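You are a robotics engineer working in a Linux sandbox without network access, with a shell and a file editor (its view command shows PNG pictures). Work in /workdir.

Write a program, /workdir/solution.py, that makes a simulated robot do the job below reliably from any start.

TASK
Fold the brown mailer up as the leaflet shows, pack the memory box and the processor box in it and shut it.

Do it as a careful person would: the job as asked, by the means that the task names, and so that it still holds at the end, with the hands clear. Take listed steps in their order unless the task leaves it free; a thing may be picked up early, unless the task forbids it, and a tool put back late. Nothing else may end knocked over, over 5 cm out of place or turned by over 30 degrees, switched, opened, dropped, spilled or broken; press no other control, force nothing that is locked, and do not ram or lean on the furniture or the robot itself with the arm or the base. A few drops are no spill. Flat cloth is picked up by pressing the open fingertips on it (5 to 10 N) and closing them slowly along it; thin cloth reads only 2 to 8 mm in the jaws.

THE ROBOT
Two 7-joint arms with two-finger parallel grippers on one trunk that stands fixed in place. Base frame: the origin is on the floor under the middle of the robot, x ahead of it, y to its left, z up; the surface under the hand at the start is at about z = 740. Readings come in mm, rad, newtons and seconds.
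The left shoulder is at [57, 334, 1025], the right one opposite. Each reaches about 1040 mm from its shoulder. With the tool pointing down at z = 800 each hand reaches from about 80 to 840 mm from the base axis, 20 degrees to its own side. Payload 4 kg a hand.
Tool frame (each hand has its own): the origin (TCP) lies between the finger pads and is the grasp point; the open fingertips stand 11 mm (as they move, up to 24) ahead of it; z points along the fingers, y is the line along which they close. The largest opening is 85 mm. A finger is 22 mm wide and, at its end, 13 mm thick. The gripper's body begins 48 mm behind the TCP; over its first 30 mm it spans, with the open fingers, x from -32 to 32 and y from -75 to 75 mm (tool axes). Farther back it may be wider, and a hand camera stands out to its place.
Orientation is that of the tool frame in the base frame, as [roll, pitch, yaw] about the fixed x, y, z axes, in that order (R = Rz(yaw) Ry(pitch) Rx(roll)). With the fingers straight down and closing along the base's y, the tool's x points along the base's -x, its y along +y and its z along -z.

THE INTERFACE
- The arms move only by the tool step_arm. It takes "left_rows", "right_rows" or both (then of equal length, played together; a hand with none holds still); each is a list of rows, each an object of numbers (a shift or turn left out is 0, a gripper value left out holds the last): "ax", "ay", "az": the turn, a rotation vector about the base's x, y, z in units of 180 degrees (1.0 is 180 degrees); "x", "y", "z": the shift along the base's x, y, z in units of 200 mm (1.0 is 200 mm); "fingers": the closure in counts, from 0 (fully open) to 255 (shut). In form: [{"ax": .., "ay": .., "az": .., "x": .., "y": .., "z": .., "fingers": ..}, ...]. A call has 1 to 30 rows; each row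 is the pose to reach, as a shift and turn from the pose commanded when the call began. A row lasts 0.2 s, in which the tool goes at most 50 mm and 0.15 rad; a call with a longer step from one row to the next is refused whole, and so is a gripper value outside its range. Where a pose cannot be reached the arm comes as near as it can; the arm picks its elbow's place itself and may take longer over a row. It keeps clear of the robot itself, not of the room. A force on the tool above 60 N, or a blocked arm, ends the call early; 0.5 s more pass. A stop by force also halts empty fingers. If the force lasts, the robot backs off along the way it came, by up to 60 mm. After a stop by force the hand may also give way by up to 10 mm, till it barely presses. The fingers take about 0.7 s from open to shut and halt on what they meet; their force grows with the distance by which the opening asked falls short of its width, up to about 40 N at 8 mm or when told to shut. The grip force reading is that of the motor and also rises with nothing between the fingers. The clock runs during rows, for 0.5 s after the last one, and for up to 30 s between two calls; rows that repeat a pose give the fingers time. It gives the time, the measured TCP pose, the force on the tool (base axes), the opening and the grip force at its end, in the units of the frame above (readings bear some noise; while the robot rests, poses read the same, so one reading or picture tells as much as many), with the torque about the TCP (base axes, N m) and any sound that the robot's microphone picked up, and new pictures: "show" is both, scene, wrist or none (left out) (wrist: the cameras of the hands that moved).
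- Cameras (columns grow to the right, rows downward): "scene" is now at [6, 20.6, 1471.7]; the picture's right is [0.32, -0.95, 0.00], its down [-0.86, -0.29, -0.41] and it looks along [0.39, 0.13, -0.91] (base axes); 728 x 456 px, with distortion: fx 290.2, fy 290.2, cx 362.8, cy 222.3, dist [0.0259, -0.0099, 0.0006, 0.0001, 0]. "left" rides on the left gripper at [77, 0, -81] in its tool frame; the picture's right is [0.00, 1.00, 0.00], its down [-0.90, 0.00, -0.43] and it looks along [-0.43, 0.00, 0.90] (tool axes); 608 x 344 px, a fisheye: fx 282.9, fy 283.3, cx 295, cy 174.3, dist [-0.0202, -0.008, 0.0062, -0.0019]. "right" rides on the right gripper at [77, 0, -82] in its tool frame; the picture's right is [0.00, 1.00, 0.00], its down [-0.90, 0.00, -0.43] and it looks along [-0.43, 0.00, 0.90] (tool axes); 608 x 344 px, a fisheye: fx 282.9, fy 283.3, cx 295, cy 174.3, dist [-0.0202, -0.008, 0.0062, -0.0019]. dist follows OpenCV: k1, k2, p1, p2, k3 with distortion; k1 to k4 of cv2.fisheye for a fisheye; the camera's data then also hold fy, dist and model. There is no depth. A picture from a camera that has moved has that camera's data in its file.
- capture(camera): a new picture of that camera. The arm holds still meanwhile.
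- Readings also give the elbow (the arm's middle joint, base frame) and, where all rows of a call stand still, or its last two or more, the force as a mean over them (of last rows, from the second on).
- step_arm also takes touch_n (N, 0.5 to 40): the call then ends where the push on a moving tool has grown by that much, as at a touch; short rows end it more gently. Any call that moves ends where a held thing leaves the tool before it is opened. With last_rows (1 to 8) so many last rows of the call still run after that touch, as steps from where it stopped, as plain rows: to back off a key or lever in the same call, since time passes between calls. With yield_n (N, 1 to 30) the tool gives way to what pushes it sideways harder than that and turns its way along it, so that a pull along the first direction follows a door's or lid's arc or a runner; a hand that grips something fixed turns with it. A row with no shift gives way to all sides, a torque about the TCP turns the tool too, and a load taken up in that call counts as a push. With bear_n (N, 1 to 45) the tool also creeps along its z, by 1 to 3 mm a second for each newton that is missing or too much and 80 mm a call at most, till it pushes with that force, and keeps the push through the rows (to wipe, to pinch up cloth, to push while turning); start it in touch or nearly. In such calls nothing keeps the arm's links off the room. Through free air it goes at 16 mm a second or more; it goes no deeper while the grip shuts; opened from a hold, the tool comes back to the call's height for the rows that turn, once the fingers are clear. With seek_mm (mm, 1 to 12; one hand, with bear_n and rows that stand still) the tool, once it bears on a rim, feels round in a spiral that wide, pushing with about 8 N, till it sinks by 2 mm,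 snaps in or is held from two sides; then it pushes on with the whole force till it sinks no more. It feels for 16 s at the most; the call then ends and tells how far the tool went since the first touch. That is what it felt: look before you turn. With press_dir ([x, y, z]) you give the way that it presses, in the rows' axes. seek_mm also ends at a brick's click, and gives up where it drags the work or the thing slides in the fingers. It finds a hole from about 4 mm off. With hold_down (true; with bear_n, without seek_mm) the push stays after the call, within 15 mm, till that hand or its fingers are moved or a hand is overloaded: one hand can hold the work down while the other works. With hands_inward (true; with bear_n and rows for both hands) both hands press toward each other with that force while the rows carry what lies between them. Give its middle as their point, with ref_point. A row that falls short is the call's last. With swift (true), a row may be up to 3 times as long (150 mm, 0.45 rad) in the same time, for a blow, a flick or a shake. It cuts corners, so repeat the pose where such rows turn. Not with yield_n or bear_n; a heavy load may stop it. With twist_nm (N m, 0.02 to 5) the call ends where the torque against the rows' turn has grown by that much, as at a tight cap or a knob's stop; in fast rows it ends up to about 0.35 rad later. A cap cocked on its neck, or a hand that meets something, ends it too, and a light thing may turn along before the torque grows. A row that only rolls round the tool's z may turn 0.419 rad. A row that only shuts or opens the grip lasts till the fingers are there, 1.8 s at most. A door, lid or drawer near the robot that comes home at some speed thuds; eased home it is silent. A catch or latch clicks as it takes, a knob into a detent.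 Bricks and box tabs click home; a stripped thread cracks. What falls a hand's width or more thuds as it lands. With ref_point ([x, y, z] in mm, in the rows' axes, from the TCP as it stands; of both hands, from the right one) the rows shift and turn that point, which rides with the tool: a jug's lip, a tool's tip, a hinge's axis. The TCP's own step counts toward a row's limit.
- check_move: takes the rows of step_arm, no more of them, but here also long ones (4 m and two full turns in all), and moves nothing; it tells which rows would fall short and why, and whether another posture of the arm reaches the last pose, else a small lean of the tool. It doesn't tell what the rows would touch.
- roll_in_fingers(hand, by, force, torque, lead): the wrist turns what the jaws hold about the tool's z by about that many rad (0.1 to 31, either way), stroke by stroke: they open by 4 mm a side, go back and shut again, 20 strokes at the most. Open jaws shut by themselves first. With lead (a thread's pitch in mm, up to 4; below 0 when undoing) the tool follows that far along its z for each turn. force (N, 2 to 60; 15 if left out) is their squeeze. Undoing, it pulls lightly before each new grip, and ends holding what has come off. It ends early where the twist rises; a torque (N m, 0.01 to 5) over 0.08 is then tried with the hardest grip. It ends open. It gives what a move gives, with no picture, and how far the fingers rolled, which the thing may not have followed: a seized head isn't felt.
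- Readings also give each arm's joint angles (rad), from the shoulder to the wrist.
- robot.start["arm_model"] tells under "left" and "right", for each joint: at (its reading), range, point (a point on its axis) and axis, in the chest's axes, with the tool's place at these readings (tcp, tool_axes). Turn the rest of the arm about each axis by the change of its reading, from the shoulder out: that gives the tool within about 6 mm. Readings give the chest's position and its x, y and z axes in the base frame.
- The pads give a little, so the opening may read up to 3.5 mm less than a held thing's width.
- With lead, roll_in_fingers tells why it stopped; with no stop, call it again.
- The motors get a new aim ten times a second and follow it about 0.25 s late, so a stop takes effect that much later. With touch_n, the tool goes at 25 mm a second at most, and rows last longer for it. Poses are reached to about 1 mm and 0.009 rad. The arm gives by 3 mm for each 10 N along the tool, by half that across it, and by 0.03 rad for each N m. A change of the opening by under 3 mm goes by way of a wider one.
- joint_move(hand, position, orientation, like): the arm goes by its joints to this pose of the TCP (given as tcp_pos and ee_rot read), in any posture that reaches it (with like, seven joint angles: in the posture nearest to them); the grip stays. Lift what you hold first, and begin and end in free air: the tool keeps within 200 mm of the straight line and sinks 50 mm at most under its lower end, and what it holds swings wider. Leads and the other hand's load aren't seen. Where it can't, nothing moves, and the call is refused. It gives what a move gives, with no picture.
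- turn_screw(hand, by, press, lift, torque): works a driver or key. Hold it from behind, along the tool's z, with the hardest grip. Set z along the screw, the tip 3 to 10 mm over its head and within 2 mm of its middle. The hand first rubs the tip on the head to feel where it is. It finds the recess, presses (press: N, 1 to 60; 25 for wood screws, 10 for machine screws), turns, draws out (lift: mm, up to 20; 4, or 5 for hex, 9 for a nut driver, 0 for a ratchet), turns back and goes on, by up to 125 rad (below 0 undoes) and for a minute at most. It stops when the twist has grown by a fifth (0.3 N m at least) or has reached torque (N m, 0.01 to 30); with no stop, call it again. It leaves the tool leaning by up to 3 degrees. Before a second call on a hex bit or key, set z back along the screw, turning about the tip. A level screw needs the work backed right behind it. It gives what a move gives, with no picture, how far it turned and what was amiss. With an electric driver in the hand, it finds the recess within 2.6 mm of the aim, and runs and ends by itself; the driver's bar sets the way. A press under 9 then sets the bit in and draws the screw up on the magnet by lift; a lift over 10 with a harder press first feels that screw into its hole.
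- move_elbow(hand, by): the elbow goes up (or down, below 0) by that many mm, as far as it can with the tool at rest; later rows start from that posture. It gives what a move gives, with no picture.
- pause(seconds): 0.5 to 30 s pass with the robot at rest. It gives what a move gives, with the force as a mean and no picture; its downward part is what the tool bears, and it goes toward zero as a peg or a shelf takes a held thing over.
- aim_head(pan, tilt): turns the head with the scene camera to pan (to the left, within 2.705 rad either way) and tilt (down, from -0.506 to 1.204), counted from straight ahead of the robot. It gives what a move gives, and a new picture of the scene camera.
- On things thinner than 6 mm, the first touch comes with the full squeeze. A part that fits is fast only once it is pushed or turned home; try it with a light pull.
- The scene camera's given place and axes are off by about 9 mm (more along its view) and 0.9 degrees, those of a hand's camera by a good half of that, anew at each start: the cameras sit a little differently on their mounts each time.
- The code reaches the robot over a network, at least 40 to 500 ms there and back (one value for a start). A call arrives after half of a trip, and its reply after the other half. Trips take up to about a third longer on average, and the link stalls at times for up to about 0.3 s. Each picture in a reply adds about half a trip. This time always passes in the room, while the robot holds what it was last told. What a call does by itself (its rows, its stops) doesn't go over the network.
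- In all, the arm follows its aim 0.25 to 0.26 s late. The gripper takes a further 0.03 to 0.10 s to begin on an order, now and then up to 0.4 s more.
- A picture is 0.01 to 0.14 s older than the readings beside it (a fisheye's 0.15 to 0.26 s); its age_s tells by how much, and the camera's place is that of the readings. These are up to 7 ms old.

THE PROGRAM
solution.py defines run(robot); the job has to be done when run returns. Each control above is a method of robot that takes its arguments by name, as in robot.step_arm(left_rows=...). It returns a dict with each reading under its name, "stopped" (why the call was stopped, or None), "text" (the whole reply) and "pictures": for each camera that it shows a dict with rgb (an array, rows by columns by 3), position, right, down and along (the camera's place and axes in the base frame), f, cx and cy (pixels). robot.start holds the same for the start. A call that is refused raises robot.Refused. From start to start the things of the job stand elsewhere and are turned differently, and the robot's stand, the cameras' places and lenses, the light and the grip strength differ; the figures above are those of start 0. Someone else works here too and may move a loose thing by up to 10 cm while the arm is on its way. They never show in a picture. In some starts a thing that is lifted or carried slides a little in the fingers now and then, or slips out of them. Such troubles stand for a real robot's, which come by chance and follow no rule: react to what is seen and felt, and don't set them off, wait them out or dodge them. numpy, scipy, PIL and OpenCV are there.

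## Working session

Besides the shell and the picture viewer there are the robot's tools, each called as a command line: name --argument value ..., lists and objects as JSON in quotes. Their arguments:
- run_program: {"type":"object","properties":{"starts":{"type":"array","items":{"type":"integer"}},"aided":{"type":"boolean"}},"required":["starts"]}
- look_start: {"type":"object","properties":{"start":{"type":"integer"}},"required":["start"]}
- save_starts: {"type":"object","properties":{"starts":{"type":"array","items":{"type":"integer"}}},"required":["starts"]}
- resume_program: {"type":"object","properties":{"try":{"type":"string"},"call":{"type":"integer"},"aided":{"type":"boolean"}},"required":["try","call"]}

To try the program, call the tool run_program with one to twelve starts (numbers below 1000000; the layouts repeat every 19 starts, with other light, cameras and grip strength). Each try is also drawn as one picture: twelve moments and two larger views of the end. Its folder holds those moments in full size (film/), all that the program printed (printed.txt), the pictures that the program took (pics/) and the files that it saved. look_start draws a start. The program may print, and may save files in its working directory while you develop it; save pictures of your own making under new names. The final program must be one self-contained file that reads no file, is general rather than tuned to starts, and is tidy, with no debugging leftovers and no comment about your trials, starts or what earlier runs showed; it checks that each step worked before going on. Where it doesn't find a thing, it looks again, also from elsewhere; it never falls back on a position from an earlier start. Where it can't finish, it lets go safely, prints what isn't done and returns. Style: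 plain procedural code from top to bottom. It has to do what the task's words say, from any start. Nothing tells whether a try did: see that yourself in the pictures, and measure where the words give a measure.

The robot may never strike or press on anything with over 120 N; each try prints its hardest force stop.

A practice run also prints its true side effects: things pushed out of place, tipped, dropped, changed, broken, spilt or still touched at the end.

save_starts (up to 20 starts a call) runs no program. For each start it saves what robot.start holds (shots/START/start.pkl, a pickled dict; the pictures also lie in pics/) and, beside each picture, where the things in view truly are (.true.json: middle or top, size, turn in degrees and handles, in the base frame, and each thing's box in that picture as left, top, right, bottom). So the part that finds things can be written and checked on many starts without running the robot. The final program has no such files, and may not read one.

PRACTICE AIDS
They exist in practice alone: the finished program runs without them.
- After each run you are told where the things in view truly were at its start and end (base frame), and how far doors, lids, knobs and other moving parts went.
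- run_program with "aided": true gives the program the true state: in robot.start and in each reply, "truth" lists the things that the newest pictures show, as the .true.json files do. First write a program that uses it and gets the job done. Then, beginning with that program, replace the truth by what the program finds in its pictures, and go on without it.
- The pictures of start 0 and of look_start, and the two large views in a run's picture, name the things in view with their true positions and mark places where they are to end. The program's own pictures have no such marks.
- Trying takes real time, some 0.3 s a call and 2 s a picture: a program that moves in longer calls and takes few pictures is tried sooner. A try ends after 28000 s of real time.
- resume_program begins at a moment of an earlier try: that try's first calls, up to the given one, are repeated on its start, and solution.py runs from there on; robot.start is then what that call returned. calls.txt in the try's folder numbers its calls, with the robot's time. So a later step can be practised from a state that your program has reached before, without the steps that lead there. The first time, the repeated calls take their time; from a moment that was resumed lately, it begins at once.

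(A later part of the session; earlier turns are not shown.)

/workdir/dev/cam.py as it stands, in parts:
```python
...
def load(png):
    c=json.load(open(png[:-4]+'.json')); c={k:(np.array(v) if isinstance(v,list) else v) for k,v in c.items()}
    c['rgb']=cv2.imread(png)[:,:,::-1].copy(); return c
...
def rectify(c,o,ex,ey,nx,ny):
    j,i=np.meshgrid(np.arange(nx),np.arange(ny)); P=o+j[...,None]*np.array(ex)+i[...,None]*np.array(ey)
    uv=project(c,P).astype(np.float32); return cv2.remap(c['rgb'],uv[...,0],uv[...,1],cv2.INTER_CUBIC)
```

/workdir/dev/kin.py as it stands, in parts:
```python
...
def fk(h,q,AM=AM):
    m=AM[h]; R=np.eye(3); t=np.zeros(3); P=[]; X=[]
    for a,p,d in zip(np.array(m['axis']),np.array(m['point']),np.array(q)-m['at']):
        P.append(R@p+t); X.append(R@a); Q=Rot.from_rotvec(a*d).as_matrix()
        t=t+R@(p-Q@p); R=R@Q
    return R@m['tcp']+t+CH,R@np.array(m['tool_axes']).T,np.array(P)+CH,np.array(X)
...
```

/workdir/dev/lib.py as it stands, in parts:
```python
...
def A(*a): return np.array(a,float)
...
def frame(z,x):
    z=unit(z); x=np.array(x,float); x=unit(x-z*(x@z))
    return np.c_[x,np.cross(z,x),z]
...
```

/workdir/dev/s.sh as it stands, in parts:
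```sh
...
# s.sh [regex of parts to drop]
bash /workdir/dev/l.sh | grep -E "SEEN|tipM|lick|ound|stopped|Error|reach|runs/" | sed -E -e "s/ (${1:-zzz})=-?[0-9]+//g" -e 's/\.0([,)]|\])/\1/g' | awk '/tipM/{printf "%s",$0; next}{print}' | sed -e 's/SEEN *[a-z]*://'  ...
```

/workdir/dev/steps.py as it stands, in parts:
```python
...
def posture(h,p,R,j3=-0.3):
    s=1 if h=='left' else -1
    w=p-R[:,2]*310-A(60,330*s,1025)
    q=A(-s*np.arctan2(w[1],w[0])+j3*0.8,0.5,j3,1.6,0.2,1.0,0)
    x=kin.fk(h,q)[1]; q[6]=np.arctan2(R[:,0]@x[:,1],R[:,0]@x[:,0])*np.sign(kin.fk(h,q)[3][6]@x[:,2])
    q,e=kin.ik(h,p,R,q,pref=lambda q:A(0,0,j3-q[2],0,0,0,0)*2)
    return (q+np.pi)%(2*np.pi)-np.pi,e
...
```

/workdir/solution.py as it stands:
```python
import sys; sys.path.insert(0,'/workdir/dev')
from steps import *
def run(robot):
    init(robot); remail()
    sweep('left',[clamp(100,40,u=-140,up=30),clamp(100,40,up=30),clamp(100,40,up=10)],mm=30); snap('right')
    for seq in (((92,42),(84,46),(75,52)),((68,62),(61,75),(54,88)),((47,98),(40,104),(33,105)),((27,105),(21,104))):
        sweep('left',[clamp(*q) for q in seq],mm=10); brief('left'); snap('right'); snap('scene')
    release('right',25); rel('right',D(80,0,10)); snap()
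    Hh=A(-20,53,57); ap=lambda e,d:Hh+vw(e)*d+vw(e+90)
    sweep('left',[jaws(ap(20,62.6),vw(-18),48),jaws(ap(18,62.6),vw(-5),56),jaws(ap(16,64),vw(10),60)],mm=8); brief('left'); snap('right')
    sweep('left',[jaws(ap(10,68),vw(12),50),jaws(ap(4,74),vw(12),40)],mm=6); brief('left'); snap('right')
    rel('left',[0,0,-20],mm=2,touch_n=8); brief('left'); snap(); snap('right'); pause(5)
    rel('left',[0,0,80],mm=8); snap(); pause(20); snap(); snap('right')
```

```bash
cd /workdir && cat dev/kin.py dev/cam.py; for r in 034 039 053 057 060; do echo "--- $r"; cat runs/${r}_start10/solution.py; done; ls runs
```

```text
import numpy as np, pickle
from scipy.spatial.transform import Rotation as Rot
AM=pickle.load(open('/workdir/shots/8/start.pkl','rb'))['arm_model']
CH=np.array([0,0,1025.])
def fk(h,q,AM=AM):
    m=AM[h]; R=np.eye(3); t=np.zeros(3); P=[]; X=[]
    for a,p,d in zip(np.array(m['axis']),np.array(m['point']),np.array(q)-m['at']):
        P.append(R@p+t); X.append(R@a); Q=Rot.from_rotvec(a*d).as_matrix()
        t=t+R@(p-Q@p); R=R@Q
    return R@m['tcp']+t+CH,R@np.array(m['tool_axes']).T,np.array(P)+CH,np.array(X)
def ik(h,p,R,q,pref=None,it=60):
    q=np.array(q,float)
    for k in range(it):
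        c,Q,P,X=fk(h,q)
        e=np.r_[(p-c)/300,Rot.from_matrix(R@Q.T).as_rotvec()]
        J=np.r_[np.cross(X,c-P).T/300,X.T]
        Ji=J.T@np.linalg.inv(J@J.T+1e-4*np.eye(6))
        d=Ji@e
        if pref is not None: d+=(np.eye(7)-Ji@J)@(0.5*pref(q))
        q+=d*min(1,0.4/max(np.abs(d).max(),1e-9))
        if np.abs(d).max()<1e-4: break
    return q,np.linalg.norm(e)
import numpy as np, cv2, json, pickle
def load(png):
    c=json.load(open(png[:-4]+'.json')); c={k:(np.array(v) if isinstance(v,list) else v) for k,v in c.items()}
    c['rgb']=cv2.imread(png)[:,:,::-1].copy(); return c
def project(c,P):
    Q=(np.asarray(P,float)-c['position'])@np.c_[c['right'],c['down'],c['along']]
    x,y,z=Q[...,0],Q[...,1],Q[...,2]; k=c['dist']
    if c['model']=='fisheye':
        r=np.hypot(x,y)+1e-9; t=np.arctan2(r,z); s=t*(1+k[0]*t**2+k[1]*t**4+k[2]*t**6+k[3]*t**8)/r; a,b=x*s,y*s
    else:
        a,b=x/z,y/z; r2=a*a+b*b; s=1+k[0]*r2+k[1]*r2**2+k[4]*r2**3
        a,b=a*s+2*k[2]*a*b+k[3]*(r2+2*a*a),b*s+k[2]*(r2+2*b*b)+2*k[3]*a*b
    return np.stack([c['cx']+c['f']*a,c['cy']+c['fy']*b],-1)
def rectify(c,o,ex,ey,nx,ny):
    j,i=np.meshgrid(np.arange(nx),np.arange(ny)); P=o+j[...,None]*np.array(ex)+i[...,None]*np.array(ey)
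    uv=project(c,P).astype(np.float32); return cv2.remap(c['rgb'],uv[...,0],uv[...,1],cv2.INTER_CUBIC)
--- 034
import sys; sys.path.insert(0,'/workdir/dev')
from steps import *
def run(robot):
    init(robot); G['M']=mailer()
    h='right'
    sweep(h,[((20,60,250),T((0,0),(1,0)),CEN),((20,200,230),T((0,30),(0,1)),CEN)],mm=45,hold=0)
    crease(h,1,U=20,lean=36,cam=(0,1),top=130)
    sweep(h,[((20,200,240),T((0,20),(0,1)),CEN),((20,-80,240),T((0,0),(1,0)),CEN)],mm=45,hold=0)
    crease(h,-1,U=35,cam=(1,0) if 0 else (0,-1),top=60)
    release('left'); sweep(h,[((200,-60,130),T((30,0),(0,1)),CEN)],mm=45)
    hold_mid('left',u=-30)
    ears('right')
    rel('right',[0,-40,60])
    roll('right')
--- 039
import sys; sys.path.insert(0,'/workdir/dev')
from steps import *
def run(robot):
    init(robot); remail()
    release('left'); 
    rel('left',[0,90,90])
    press('right',(124,-15),T((32,0),(1,0)),N=35,top=110)
    remail()
    ears('left')
    remail()
    R=T((-8,0),(-1,0)); OP=(0,0,10.8)
    down('left',(-89,0,66),R,OP,top=100,f=0)
    snap('left')
    rel('left',[0,0,-16],mm=2,touch_n=5,tag='touch'); brief('left')
    snap('left')
    rel('left',[0,0,-2],mm=2,hold=2); brief('left')
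    for f in (30,60,90,110):
        grip('left',f,3); brief('left'); snap('scene')
    snap('left')
--- 053
import sys; sys.path.insert(0,'/workdir/dev')
from steps import *
def run(robot):
    init(robot); remail()
    release('right'); rel('right',[0,-60,50]); remail()
    hold_mid('left',-20,1); remail()
    prelift('right'); scoop2('right')
    release('left',90); remail()
    fork2('left'); remail()
    roll2('right')
    pause()
--- 057
import sys; sys.path.insert(0,'/workdir/dev')
from steps import *
def run(robot):
    init(robot); remail()
    release('right'); rel('right',[0,-60,50]); remail()
    hold_mid('left',-20,1); remail()
    prelift('right'); scoop3('right')
    release('left',90); remail()
    square2('left'); remail()
    press('left',(-128,-12),T((-35,0),(1,0)),N=35,top=90); remail()
    roll3('right')
    if now('right wall top')<80: return
    hold_top('right'); release('left',60); remail()
    prelift('left'); scoop3('left'); roll3('left')
    pause()
--- 060
import sys; sys.path.insert(0,'/workdir/dev')
from steps import *
def run(robot):
    init(robot); remail()
    hold_top('right'); release('left',40); remail()
    ears_again('left'); remail()
    prelift('left'); scoop3('left')
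    if now('left outer wall')<60: return
    roll3('left')
    release('right',60); remail()
    hold_top('left'); release('left',60); remail()
    pause()
002_start0
003_start0
004_start0
005_start0
006_start0
007_start0
008_start0
009_start0
010_start0
011_start0
012_start0
013_start0
014_start18
015_start18
016_start10
017_start10
018_start10
019_start10
020_start10
021_start10
022_start10
023_start10
024_start10
025_start10
026_start10
027_start10
028_start10
029_start10
030_start10
031_start10
032_start10
033_start10
034_start10
035_start10
036_start10
037_start10
038_start10
039_start10
040_start10
041_start10
042_start10
043_start10
044_start10
045_start10
046_start10
047_start10
048_start10
049_start10
050_start10
051_start10
052_start10
053_start10
054_start10
055_start10
056_start10
057_start10
058_start10
059_start10
060_start10
061_start10
062_start10
063_start10
064_start10
065_start10
066_start10
067_start10
```

```bash
cd /workdir && ls shots/0 shots/0/pics && python3 - <<'EOF'
import sys; sys.path.insert(0,'dev')
from cam import *
from PIL import Image, ImageDraw
import glob
ims=[]
for s in range(19):
    f=glob.glob(f'shots/{s}/pics/*scene.png')[0]
    c=load(f)
    im=Image.fromarray(rectify(c,np.array([900,500,741.]),[0,-2.5,0],[-2.5,0,0],480,330)); d=ImageDraw.Draw(im); d.text((3,3),str(s),fill=(255,255,0))
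    ims.append(im)
M=Image.new('RGB',(480*4,330*5))
for k,i in enumerate(ims): M.paste(i,((k%4)*480,(k//4)*330))
M.save('tmp/a.png')
EOF
```

```text
shots/0:
pics
start.pkl

shots/0/pics:
000_left.json
000_left.png
000_left.true.json
000_right.json
000_right.png
000_right.true.json
000_scene.json
000_scene.png
000_scene.true.json
```

View /workdir/tmp/a.png

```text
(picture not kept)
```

```bash
cd /workdir && for r in 017 023 034 039; do echo "--- $r"; grep -E "SEEN|tipM" runs/${r}_start10/log.txt | sed -E -e 's/ [A-Za-z]+=-?[01]\b//g' -e 's/\.0([,)]|\])/\1/g' | awk '/tipM/{printf "%s",$0; next}{print}' | sed -e 's/SEEN *[a-z]*://' -e 's/  */ /g'; done
```

```text
--- 017
 tipM[ 36.2 -117.9 0. ] FM[ 0.9 -7.3 1.8] tipM[ 36.1 -112.3 28.2] FM[ 1.6 -6.2 0.5] tipM[ 35.9 -97.1 42.1] FM[ 0.7 -7.4 4.5][10] ([455, -89, 741], 176, 0) F=52
 tipM[-26.4 -22.6 24.7] FM[ 0.8 -4.5 6. ][12] ([455, -89, 741], 176, 0) F=150 Lfe=-27 Rfe=-27
[14] ([455, -89, 741], 176, 0) F=78 Lfe=-10 Rfe=-10
[16] ([455, -89, 741], 176, 0) F=78 Lfe=-10 Rfe=-10
--- 023
 tipM[-30.4 265.5 0. ] FM[ 0.1 0.3 -0.5] tipM[-30.5 258.2 23. ] FM[ 0.2 7.4 -0.1] tipM[-20. 199.7 30.6] FM[-1. 1.7 1.3][14] ([326, -160, 741], -90, 0) F=90 Tk=59 Lfe=-9 Rfe=-9
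[23] ([327, -161, 741], -90, 0) F=78 Tk=89 Lfe=-9 Lwt=2
 tipM[-10.3 22.6 164.6] FM[-3.2 1.9 -7.3][25] ([325, -162, 742], -91, 0) F=78 B=96 Lid=4 Tk=-10 Lfe=-9 Low=-2 Lwt=4
 tipM[-12.4 -88. 87.4] FM[-0.6 -0.2 2.1][27] ([324, -162, 741], -91, 0) F=78 B=141 Lid=13 Tk=-64 Lfe=-9 Lbe=-4 Lwt=3 Rfe=-9
 tipM[-10. 72.2 164.1] FM[-2.6 -0.8 -6.8][29] ([325, -162, 742], -91, 0) F=78 B=79 Lid=2 Tk=9 Lfe=-9 Lwt=3
[33] ([325, -162, 741], -91, 0) F=78 B=70 Tk=3 Lfe=-9 Lwt=3 Rfe=-9
--- 034
 tipM[20.6 30.1 22.3] FM[1.1 3.2 7.9][4] ([325, -162, 741], -91, 0) F=78 B=148 Lfe=-9 Lbe=-12 Lwt=3 Rbe=-10
[7] ([325, -162, 741], -91, 0) F=78 B=78 Tk=-3 Lfe=-9 Lwt=3
 tipM[ 37. -21.2 25.6] FM[ 4.2 -4.1 24.5][12] ([325, -162, 741], -91, 0) F=149 B=77 Lfe=-21 Lwt=3 Rfe=-14
[15] ([325, -163, 741], -91, 0) F=83 B=77 Lfe=-10 Lwt=3 Rfe=-9
 tipM[ 63.2 -22. 14.3] FM[-0. 0.5 -0.1][23] ([329, -161, 741], -89, 0) F=76 B=76 Lfe=-10 Rfe=145
 tipM[62.9 31.9 14.8] FM[ 0.8 -0.1 0. ][27] ([329, -162, 741], -89, 0) F=75 B=74 Lfe=-10 Rfe=76 Rbe=139
[30] ([329, -162, 741], -89, 0) F=73 B=73 Lfe=-10 Rfe=59 Rbe=73
 tipM[213.8 3.8 1.6] FM[ 6.3 -0.2 0.4] tipM[213.6 3.7 1.8] FM[11.1 -1. -0.4] tipM[207.8 3.5 25.9] FM[11.8 -0.9 4.7] tipM[125.5 -4.7 79. ] FM[ 0.3 -0.4 0. ][39] ([329, -162, 741], -89, 0) F=73 B=73 Lfe=-10 Rfe=59 Rbe=73 Riw=40
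 tipM[46.8 -4.6 65. ] FM[-0. 0.2 0.7][41] ([329, -162, 741], -89, 0) F=73 B=73 Lfe=-10 Rfe=59 Rbe=73
 tipM[42.4 -5.2 40.1] FM[-0.2 0.8 0.1][43] ([329, -162, 741], -89, 0) F=73 B=73 Lfe=-10 Rfe=59 Rbe=73
 tipM[50.8 -5.1 27.4] FM[ 1.4 -0.8 -0.2][45] ([329, -162, 741], -89, 0) F=73 B=73 Lfe=-10 Rfe=59 Rbe=73
 tipM[57.8 -5.8 15.6] FM[0.6 0.5 0.2][47] ([329, -162, 741], -89, 0) F=73 B=73 Lfe=-10 Rfe=59 Rbe=73 Riw=40
 tipM[63.8 -4.7 9.3] FM[0.2 0.5 0.2][49] ([329, -162, 741], -89, 0) F=73 B=73 Lfe=-10 Rfe=59 Rbe=73 Riw=40
 tipM[66.2 -3.8 8.9] FM[ 0.5 0. -0.1][51] ([329, -162, 741], -89, 0) F=73 B=73 Lfe=-10 Rfe=59 Rbe=73 Riw=40
 tipM[69.2 -4.3 9.1] FM[-0.2 0.4 -0.4][53] ([329, -162, 741], -89, 0) F=73 B=73 Lfe=-10 Rfe=59 Rbe=73 Riw=40
 tipM[72.3 -4.7 9.6] FM[-0.1 0.7 -0.7][55] ([329, -162, 741], -89, 0) F=73 B=73 Lfe=-10 Rfe=59 Rbe=73 Riw=40
--- 039
[1] ([326, -162, 741], -91, 0) F=74 B=71 Lfe=-10 Rfe=73 Rbe=74
[7] ([325, -162, 741], -91, 0) F=74 Lfe=-10 Rfe=73 Rbe=74 Rwt=2
 tipM[-62.5 -24.6 16. ] FM[-0.3 0.9 0.5][12] ([325, -162, 741], -91, 0) F=78 B=71 Lfe=142 Rfe=73 Rbe=74 Rwt=2
 tipM[-61.6 24.7 16. ] FM[-0.9 -0.8 0. ][16] ([325, -161, 741], -91, 0) F=75 B=74 Lfe=74 Lbe=140 Rfe=73 Rbe=74 Rwt=2
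[19] ([325, -161, 741], -91, 0) Lfe=74 Lbe=73 Rfe=73 Rbe=74 Rwt=2
[20] ([325, -161, 741], -91, 0) Lfe=74 Lbe=73 Rfe=73 Rbe=74 Rwt=2
[23] ([325, -161, 741], -91, 0) F=75 Lfe=74 Lbe=73 Rfe=73 Rbe=74 Rwt=2
 tipM[-87.6 -0.5 45. ] FM[-1.1 -0.6 0.2][25] ([325, -161, 741], -91, 0) F=75 Lfe=74 Lbe=70 Rfe=73 Rbe=74 Rwt=2
 tipM[-87.4 0.1 44.5] FM[-1. -0.2 2.7] tipM[-87. 1.3 46.7] FM[-1.5 -0.3 8.7][28] ([325, -161, 741], -91, 0) F=81 Lfe=76 Lbe=72 Rfe=73 Rbe=74 Rwt=2
 tipM[-86.8 2.2 48.2] FM[-0.8 0.9 11.4][30] ([325, -161, 741], -91, 0) F=89 Lfe=78 Lbe=75 Lwg=-7 Rfe=73 Rbe=74 Rwt=2
 tipM[-86.8 1.3 49.5] FM[-1.9 -1.8 13.5][32] ([325, -161, 741], -91, 0) F=92 Lfe=79 Lbe=76 Lwg=-8 Rfe=73 Rbe=74 Rwt=2
 tipM[-87.2 -2.7 50.9] FM[-1.4 -0.9 2.2][34] ([325, -161, 741], -91, 0) F=92 Lfe=78 Lbe=74 Rfe=73 Rbe=74 Rwt=2
[35] ([325, -161, 741], -91, 0) F=92 Lfe=78 Lbe=75 Rfe=73 Rbe=74 Rwt=2
```

```bash
cd /workdir && python3 - <<'EOF'
import json,glob,pickle,numpy as np,sys
sys.path.insert(0,'dev')
from steps import *
for s in range(19):
    T={}
    for f in glob.glob(f'shots/{s}/pics/*.true.json'):
        for t in json.load(open(f))['things']: T.setdefault(t['name'],[]).append(t)
    st=pickle.load(open(f'shots/{s}/start.pkl','rb'))
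    g=lambda n:[tuple(int(x) for x in t['centre'])+(int(t['yaw']),) for t in T.get(n,[])][:1]
    print(s,g('brown mailer'),g('memory box'),g('processor box'),g('rubber stamp'),g('switch holder'),st['head pan, tilt'] if 'head pan, tilt' in st else '', np.round(st['chest position']), np.round(st['left_tcp_pos']),np.round(st['right_tcp_pos']))
print([k for k in st])
print(set(T))
np.set_printoptions(precision=2)
for h,s in (('left',1),('right',-1)):
    for j3 in (-0.5,-1.0):
        q,e=posture(h,A(340,430*s,1000),frame([0,0,-1],[0,-s,0]),j3); print(h,q,e,kin.fk(h,q)[2][3])
EOF
grep -l -i drag runs/*/solution.py
```

```text
0 [(383, -87, 741, -55)] [(308, 270, 748, -96)] [(418, 173, 748, 90)] [(635, 265, 779, -100)] [] [0.321, 1.143] [   0.   -0. 1025.] [ 466.  279. 1038.] [ 514. -178.  984.]
1 [(359, -205, 741, -64)] [(288, 150, 748, -11)] [(358, 28, 748, -179)] [(635, 115, 779, -100)] [] [-0.115, 1.155] [   0.   -0. 1025.] [528. 128. 978.] [ 441. -318. 1044.]
2 [(535, -241, 741, -107)] [(461, 62, 748, -97)] [(625, -34, 750, -143)] [] [(523, 245, 747, -90)] [-0.176, 0.969] [   0.    0. 1025.] [533. 107. 996.] [ 460. -426. 1063.]
3 [(448, -145, 741, 166)] [(324, 71, 748, 5)] [(430, 112, 748, 155)] [(685, 115, 779, -100)] [(423, 295, 747, -90)] [-0.232, 1.201] [  -0.   -0. 1025.] [514. 177. 996.] [ 486. -244. 1013.]
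4 [(385, -75, 741, -95)] [(566, 289, 748, 109)] [(592, 172, 748, -65)] [] [(473, 445, 747, -90)] [0.042, 1.025] [   0.   -0. 1025.] [ 453.  300. 1029.] [ 448. -103. 1080.]
5 [(529, -91, 741, 83)] [(392, 112, 748, 77)] [(517, 202, 748, -149)] [] [(473, 345, 747, -90)] [0.15, 1.065] [  -0.    0. 1025.] [497. 220. 979.] [ 520. -156. 1007.]
6 [(384, -249, 741, -125)] [(255, 42, 748, 73)] [(402, 45, 748, 69)] [] [] [-0.428, 1.145] [   0.   -0. 1024.] [ 376.   -0. 1017.] [ 547. -517.  993.]
7 [(443, -113, 741, 139)] [(333, 119, 748, -119)] [(467, 187, 748, 117)] [(685, 165, 779, -100)] [] [-0.11, 1.063] [   0.    0. 1025.] [ 506.  198. 1043.] [ 514. -176. 1029.]
8 [(446, -120, 741, -99)] [(403, 151, 748, -76)] [(508, 126, 748, -171)] [] [] [0.33, 1.201] [  -0.   -0. 1025.] [ 496.  220. 1019.] [ 502. -208.  978.]
9 [(337, -268, 741, -103)] [(503, 16, 748, 3)] [(515, -78, 748, -76)] [] [] [0.037, 1.199] [   0.    0. 1025.] [ 505.  494. 1002.] [ 500. -562. 1001.]
10 [(455, -89, 741, 176)] [(321, 141, 748, -135)] [(457, 129, 748, -18)] [(635, 115, 779, -100)] [(373, 295, 747, -90)] [0.033, 1.082] [   0.   -0. 1025.] [556. 289. 974.] [ 478. -259. 1035.]
11 [(285, -116, 741, -95)] [(345, 102, 750, -9)] [(459, 1, 750, -113)] [(635, 115, 779, -100)] [(373, 295, 747, -90)] [0.084, 1.126] [   0.   -0. 1025.] [ 522.  150. 1036.] [ 474. -265. 1079.]
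12 [(556, 42, 741, 146)] [(464, 270, 748, -144)] [(616, 245, 748, 124)] [] [(473, 445, 747, -90)] [0.12, 0.976] [  -0.    0. 1025.] [ 490.  391. 1044.] [ 374.  -38. 1016.]
13 [(407, -89, 741, -58)] [(374, 217, 748, -75)] [(492, 137, 750, 166)] [(635, 265, 779, -100)] [] [-0.276, 1.147] [   0.    0. 1025.] [ 479.  257. 1050.] [ 501. -209. 1011.]
14 [(419, -226, 741, 167)] [(270, -8, 748, -85)] [(511, -61, 748, 59)] [] [] [-0.195, 0.988] [  -0.   -0. 1025.] [ 497.  516. 1010.] [ 493. -388. 1017.]
15 [(457, -1, 741, -124)] [(620, 89, 750, -144)] [(463, 165, 750, -8)] [] [(473, 395, 747, -90)] [0.414, 0.983] [   0.    0. 1025.] [ 519.  353. 1023.] [ 442. -128. 1076.]
16 [(388, -261, 741, -54)] [(309, 65, 748, 50)] [(424, 52, 748, -98)] [] [] [-0.105, 1.122] [  -0.   -0. 1025.] [ 376.    3. 1004.] [ 544. -468. 1019.]
17 [(462, -250, 741, -20)] [(344, 38, 748, -71)] [(556, 68, 748, 128)] [] [] [0.058, 1.075] [  -0.   -0. 1025.] [ 480.  551. 1059.] [ 436. -325. 1074.]
18 [(567, -51, 741, -25)] [(432, 186, 748, 150)] [(430, 279, 748, -81)] [] [] [0.473, 1.028] [  -0.   -0. 1025.] [537. 264. 986.] [534. -98. 984.]
['stopped', 'text', 'time', 'left_tcp_pos', 'left_ee_rot', 'left_contact_force', 'left_torque', 'left_finger_gap', 'left_grip_force', 'left_joint angles', 'left_elbow', 'right_tcp_pos', 'right_ee_rot', 'right_contact_force', 'right_torque', 'right_finger_gap', 'right_grip_force', 'right_joint angles', 'right_elbow', 'chest position', 'chest axes', 'head pan, tilt', 'pictures', 'arm_model']
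{'brown mailer inside', 'key switch', 'brown mailer right front ear', 'brown mailer right outer wall', 'memory box', 'processor box', 'brown mailer front wall', 'brown mailer left front ear', 'brown mailer left wall top', 'brown mailer', 'brown mailer left back ear', 'brown mailer left lid wing', 'brown mailer back wall', 'brown mailer left outer wall'}
left [-0.83  0.05 -0.5   1.97  0.03  1.12  1.89] 1.3495441607398945e-08 [  68.48  348.36 1445.37]
left [-1.28  0.1  -1.    1.96  0.09  1.13  1.81] 7.773754274326599e-09 [  62.68  368.26 1444.16]
right [-0.83  0.05 -0.5   1.97  0.03  1.12  1.89] 1.3535156876603106e-08 [  68.43 -348.23 1445.32]
right [-1.28  0.1  -1.    1.96  0.09  1.13  1.81] 7.820784104535769e-09 [  62.67 -368.03 1444.14]
runs/004_start0/solution.py
runs/005_start0/solution.py
```

```bash
cd /workdir && grep -i -B6 -A3 drag runs/005_start0/solution.py | cut -c1-200; cat runs/005_start0/log.txt 2>/dev/null | cut -c1-220 | head -30; python3 - <<'EOF'
import pickle
st=pickle.load(open('/workdir/shots/3/start.pkl','rb'))
print(st['text']); print({k:(v if k!='rgb' else v.shape) for k,v in st['pictures']['left'].items()}); print({k:(v if k!='rgb' else v.shape) for k,v in st['pictures']['scene'].items()})
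EOF
```

```text
    go(h,W(0,0,100),R,fingers=0,hold=1)
    go(h,W(0,0,20),hold=1)
    go(h,W(0,0,5),mm=3,touch_n=3,tag='touch')
    a=G['cmd'][h]; b=(A(350,-60,a[0][2]),DOWN)
    play({h:[a]*6},bear_n=25,tag='press')
    a=G['cmd'][h]; b=(A(350,-60,a[0][2]),DOWN)
    play({h:interp(a,b,mm=8,rad=0.06)+[b]*2},bear_n=25,tag='drag')
    rel(h,[0,0,30]); rel(h,[0,-150,120])
    remail()
    # hold with left
[2] 3.2  R p[383.  -88.8 841.7] e[ 0.  -1.8  1.7] a[0.  0.1 0.3] F[ 0.3 -0.5 -0.4] g85.1 
[3] 4.4  R p[382.4 -86.4 759.3] e[-0.6  0.6 -0.7] a[0.1 0.2 0.2] F[-0.2  0.2 -0.7] g85.1 
[4] 5.9 touch R p[382.8 -86.1 752.9] e[-0.2  0.9  7.9] a[0.  0.1 0.2] F[-0.4  0.7  0.4] g85.1 stopped in row 5 (right hand): the force on the tool changed by as much as was asked; the commanded pose now lies on the row's
[5] 7.6 press R p[382.6 -86.1 752.3] e[-0.2  0.  -0.6] a[ 0.2 -0.2 -0.1] F[-4.6 -3.6 26.3] g85.5 
[6] 8.6 drag R p[382.9 -85.5 753. ] e[ 32.9 -25.5   0.7] a[-0.  -0.6 33.6] F[-0.5 -0.9  1.4] g85.1 stops so far: 1, the hardest at 60 N | stopped in row 3 (right hand): the force on the tool passed its limit at 60 N (the
[7] 9.4  R p[381.8 -84.4 782. ] e[-1.1  1.1 -1. ] a[ 0.  -0.  -0.1] F[0.  0.5 0.4] g85.1 stops so far: 1, the hardest at 60 N
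[8] 10.9  R p[ 384.9 -237.2  902.3] e[ 2.  -1.7 -0.7] a[ 0.1 -0.1 -0. ] F[-0.4 -0.4  0. ] g85.1 stops so far: 1, the hardest at 60 N
[9] SEEN  scene: ([382.0, -87.0, 741.0], -55.0, 0) F=1 B=-0 Lid=0 Lfe=0 Low=0 Rfe=0 Rbe=0 Row=0 Rwt=-0 Riw=-0 Rwg=0
[10] 14.1  L p[367.2 -31.  842.1] e[ 1.4 -2.1 -0.8] a[0.1 0.1 0.1] F[ 0.2 -0.5 -0.2] g0.0 stops so far: 1, the hardest at 60 N
[11] 15.9  L p[365.7 -30.5 776.1] e[-0.1 -1.6  1.2] a[0.1 0.1 0.1] F[ 0.5  0.7 -0.5] g0.0 stops so far: 1, the hardest at 60 N
[12] 17.3 touch L p[364.6 -30.2 768. ] e[-1.2 -1.3 10.1] a[0.1 0.1 0.1] F[-0.2  0.3  0.1] g0.0 stops so far: 1, the hardest at 60 N | stopped in row 4 (left hand): the force on the tool changed by as much as was asked; t
[13] 18.7 hold L p[365.3 -30.4 767.6] e[ 0.7 -0.2 -0.4] a[ 0.2 -0.  -0.1] F[-4.6  6.8 20.5] g0.0 stops so far: 1, the hardest at 60 N
[14] 20.6  R p[ 307.8 -193.5  822.9] e[ 3.  -3.6 -1. ] a[-0.  -0.1 -0.2] F[-0.6  0.2  0.4] g0.0 stops so far: 1, the hardest at 60 N
[15] 21.8  R p[ 308.1 -192.2  773.1] e[ 3.3 -2.3  1.2] a[-0.  -0.1 -0.2] F[ 0.8  0.6 -0.2] g0.0 stops so far: 1, the hardest at 60 N
[16] 23.6 table R p[ 307.3 -191.6  763.9] e[ 2.5 -1.7  6. ] a[-0.  -0.1 -0.2] F[0.1 0.3 0.4] g0.0 stops so far: 1, the hardest at 60 N | stopped in row 6 (right hand): the force on the tool changed by as much as was aske
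[17] 24.9 edge R p[ 308.3 -190.4  764. ] e[-8.8 -5.7 -0.2] a[-0. -0. -0.] F[0.  0.5 0.1] g0.0 stops so far: 1, the hardest at 60 N | stopped in row 4 (right hand): the force on the tool changed by as much as was asked; t
[18] 25.9 pause L p[365.6 -30.9 767.6] e[ 0.3 -0.5  0. ] a[-0.1 -0.1  0.1] F[-4.1  6.3 20.5] g0.0 R p[ 308.3 -190.5  764.1] e[ 0.  -0.1  0.1] a[0. 0. 0.] F[-0.2  0.3  0.1] g0.0 stops so far: 1, the hardest at 60 N
[19] 30.1 lift R p[ 320.  -182.8  778.1] e[11.7  7.6 -0.9] a[0. 0. 0.] F[ 0.4 -0.4  0.5] g0.0 stops so far: 1, the hardest at 60 N
[20] 31.2 pause L p[366.2 -31.4 767.5] e[ 0.9 -1.  -0.1] a[-0.  -0.2  0.1] F[-3.5  4.5 18.2] g0.0 R p[ 320.  -182.8  778.2] e[0.  0.  0.1] a[0. 0. 0.] F[-0.1  0.6  0. ] g0.0 stops so far: 1, the hardest at 60 N
[21] SEEN  right: ([384.0, -87.0, 741.0], -54.0, 0) F=0 B=0 Lid=-0 Lfe=0 Lbe=0 Low=0 Lwt=-0 Liw=-0 Lwg=0 Rfe=0 Row=0 Rwt=-0
[22] SEEN  left: ([384.0, -87.0, 741.0], -54.0, 0) F=0 B=0 Lid=-0 Lfe=0 Lbe=0 Low=0 Lwt=-0 Liw=-0 Lwg=0 Rfe=0 Row=0 Rwt=-0
time: 0.0
left_tcp_pos: [513.8, 176.6, 995.7]
left_ee_rot: [-3.142, 0.0, 3.142]
left_contact_force: [0.4, -0.2, -0.1]
left_torque: [0.0, 0.0, -0.02]
left_finger_gap: 85.2
left_grip_force: 0.1
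left_joint angles: [-0.059, 0.52, -0.62, 1.431, 0.305, 1.286, 2.559]
left_elbow: [264.7, 348.3, 1392.4]
right_tcp_pos: [485.6, -244.1, 1013.4]
right_ee_rot: [3.141, 0.0, -3.142]
right_contact_force: [-1.2, 0.0, 0.6]
right_torque: [0.0, 0.0, 0.02]
right_finger_gap: 85.4
right_grip_force: 0.1
right_joint angles: [-0.407, 0.48, -0.925, 1.543, 0.391, 1.314, 2.578]
right_elbow: [231.2, -413.7, 1398.8]
chest position: [-0.1, -0.1, 1024.9]
chest axes: [[1.0, 0.0, 0.0], [0.0, 1.0, 0.0], [0.0, 0.0, 1.0]]
head pan, tilt: [-0.232, 1.201]
{'position': array([ 437.3,  177.4, 1077.4]), 'right': array([0.0018, 1.    , 0.0015]), 'down': array([ 0.9026, -0.0023,  0.4304]), 'along': array([ 4.304e-01,  5.000e-04, -9.026e-01]), 'f': 282.9, 'cx': 295.0, 'cy': 174.3, 'fy': 283.3, 'dist': array([-0.0202, -0.008 ,  0.0062, -0.0019]), 'model': 'fisheye', 'age_s': 0.21, 'rgb': (344, 608, 3)}
{'position': array([   2.9,  -13.9, 1468.1]), 'right': array([-0.2299, -0.9732,  0.    ]), 'down': array([-0.9071,  0.2142, -0.3624]), 'along': array([ 0.3527, -0.0833, -0.932 ]), 'f': 361.9, 'cx': 362.8, 'cy': 222.3, 'fy': 362.0, 'dist': array([ 0.0259, -0.0099,  0.0006,  0.0001,  0.    ]), 'model': 'radial', 'age_s': 0.094, 'rgb': (456, 728, 3)}
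```

```bash
cd /workdir && grep -i -B8 -A3 drag runs/004_start0/solution.py | cut -c1-200; grep -i -B1 -A2 drag runs/004_start0/log.txt | cut -c1-400; grep -i drag runs/005_start0/log.txt | cut -c150-700; grep -n "bear_n" runs/00[6-9]*/solution.py runs/01[0-5]*/solution.py | cut -c1-200
```

```text
    robot.aim_head(pan=-0.1,tilt=1.1); G['n']+=1
    G['M']=mailer()
    h='right'
    R=Rz(35)@DOWN
    go(h,W(0,0,100),R,fingers=0)
    go(h,W(0,0,20))
    go(h,W(0,0,5),mm=3,touch_n=3,tag='touch')
    a=G['cmd'][h]; b=(A(350,-60,a[0][2]),DOWN)
    play({h:[a]*4+interp(a,b,mm=8,rad=0.06)+[b]*2},bear_n=10,tag='drag')
    rel(h,[0,-150,150])
    remail()
    # hold with left
[4] 5.6 touch R p[382.7 -86.5 752.8] e[-0.3  0.5  7.8] a[ 0.   0.1 -0. ] F[-0.4  0.5  0.8] g85.1 stopped in row 5 (right hand): the force on the tool changed by as much as was asked; the commanded pose now lies on the row's line, as far along as the tool got
[5] 9.6 drag R p[353.4 -60.3 751.9] e[ 3.4 -0.3 -0.9] a[-0.2 -0.5  0.3] F[ 3.  -1.9 10.6] g86.0 
[6] 11.1  R p[ 350.  -210.1  896.8] e[-3.4  0.2 -5.1] a[ 0.5  0.2 -0.1] F[ 0.2 -0.3  0.2] g85.3 
[7] SEEN  scene: ([355.0, -75.0, 741.0], -64.0, 0) F=0 B=0 Lid=-0 Lfe=0 Lbe=0 Low=-0 Rfe=0 Rbe=0 Row=0 Rwt=-0 Riw=-0 Rwg=0
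row 3 (right hand): the force on the tool passed its limit at 60 N (the readings are from after the stop); the commanded pose is now the measured one
runs/006_start0/solution.py:27:    play({'left':[G['cmd']['left']]*4},bear_n=20,hold_down=True,tag='hold')
runs/007_start0/solution.py:27:    play({'left':[G['cmd']['left']]*4},bear_n=20,hold_down=True,tag='hold')
runs/010_start0/solution.py:15:    play({'left':[G['cmd']['left']]*4},bear_n=30,hold_down=True,tag='hold')
runs/010_start0/solution.py:32:            play({h:[a]*3+[(a[0]+D(0,0,k),a[1]) for k in np.linspace(0.5,20,27)]},bear_n=10,press_dir=list(D(0,1,0)),tag='lift'); brief(h); snap('right')
runs/011_start0/solution.py:15:    play({'left':[G['cmd']['left']]*4},bear_n=30,hold_down=True,tag='hold')
runs/011_start0/solution.py:32:            play({h:[a]*3+[(a[0]+D(0,0,k),a[1]) for k in np.linspace(0.5,20,27)]},bear_n=10,press_dir=list(D(0,1,0)),tag='lift'); brief(h); snap('right')
runs/013_start0/solution.py:11:    play({'left':[G['cmd']['left']]*4},bear_n=20,hold_down=True,tag='hold')
```

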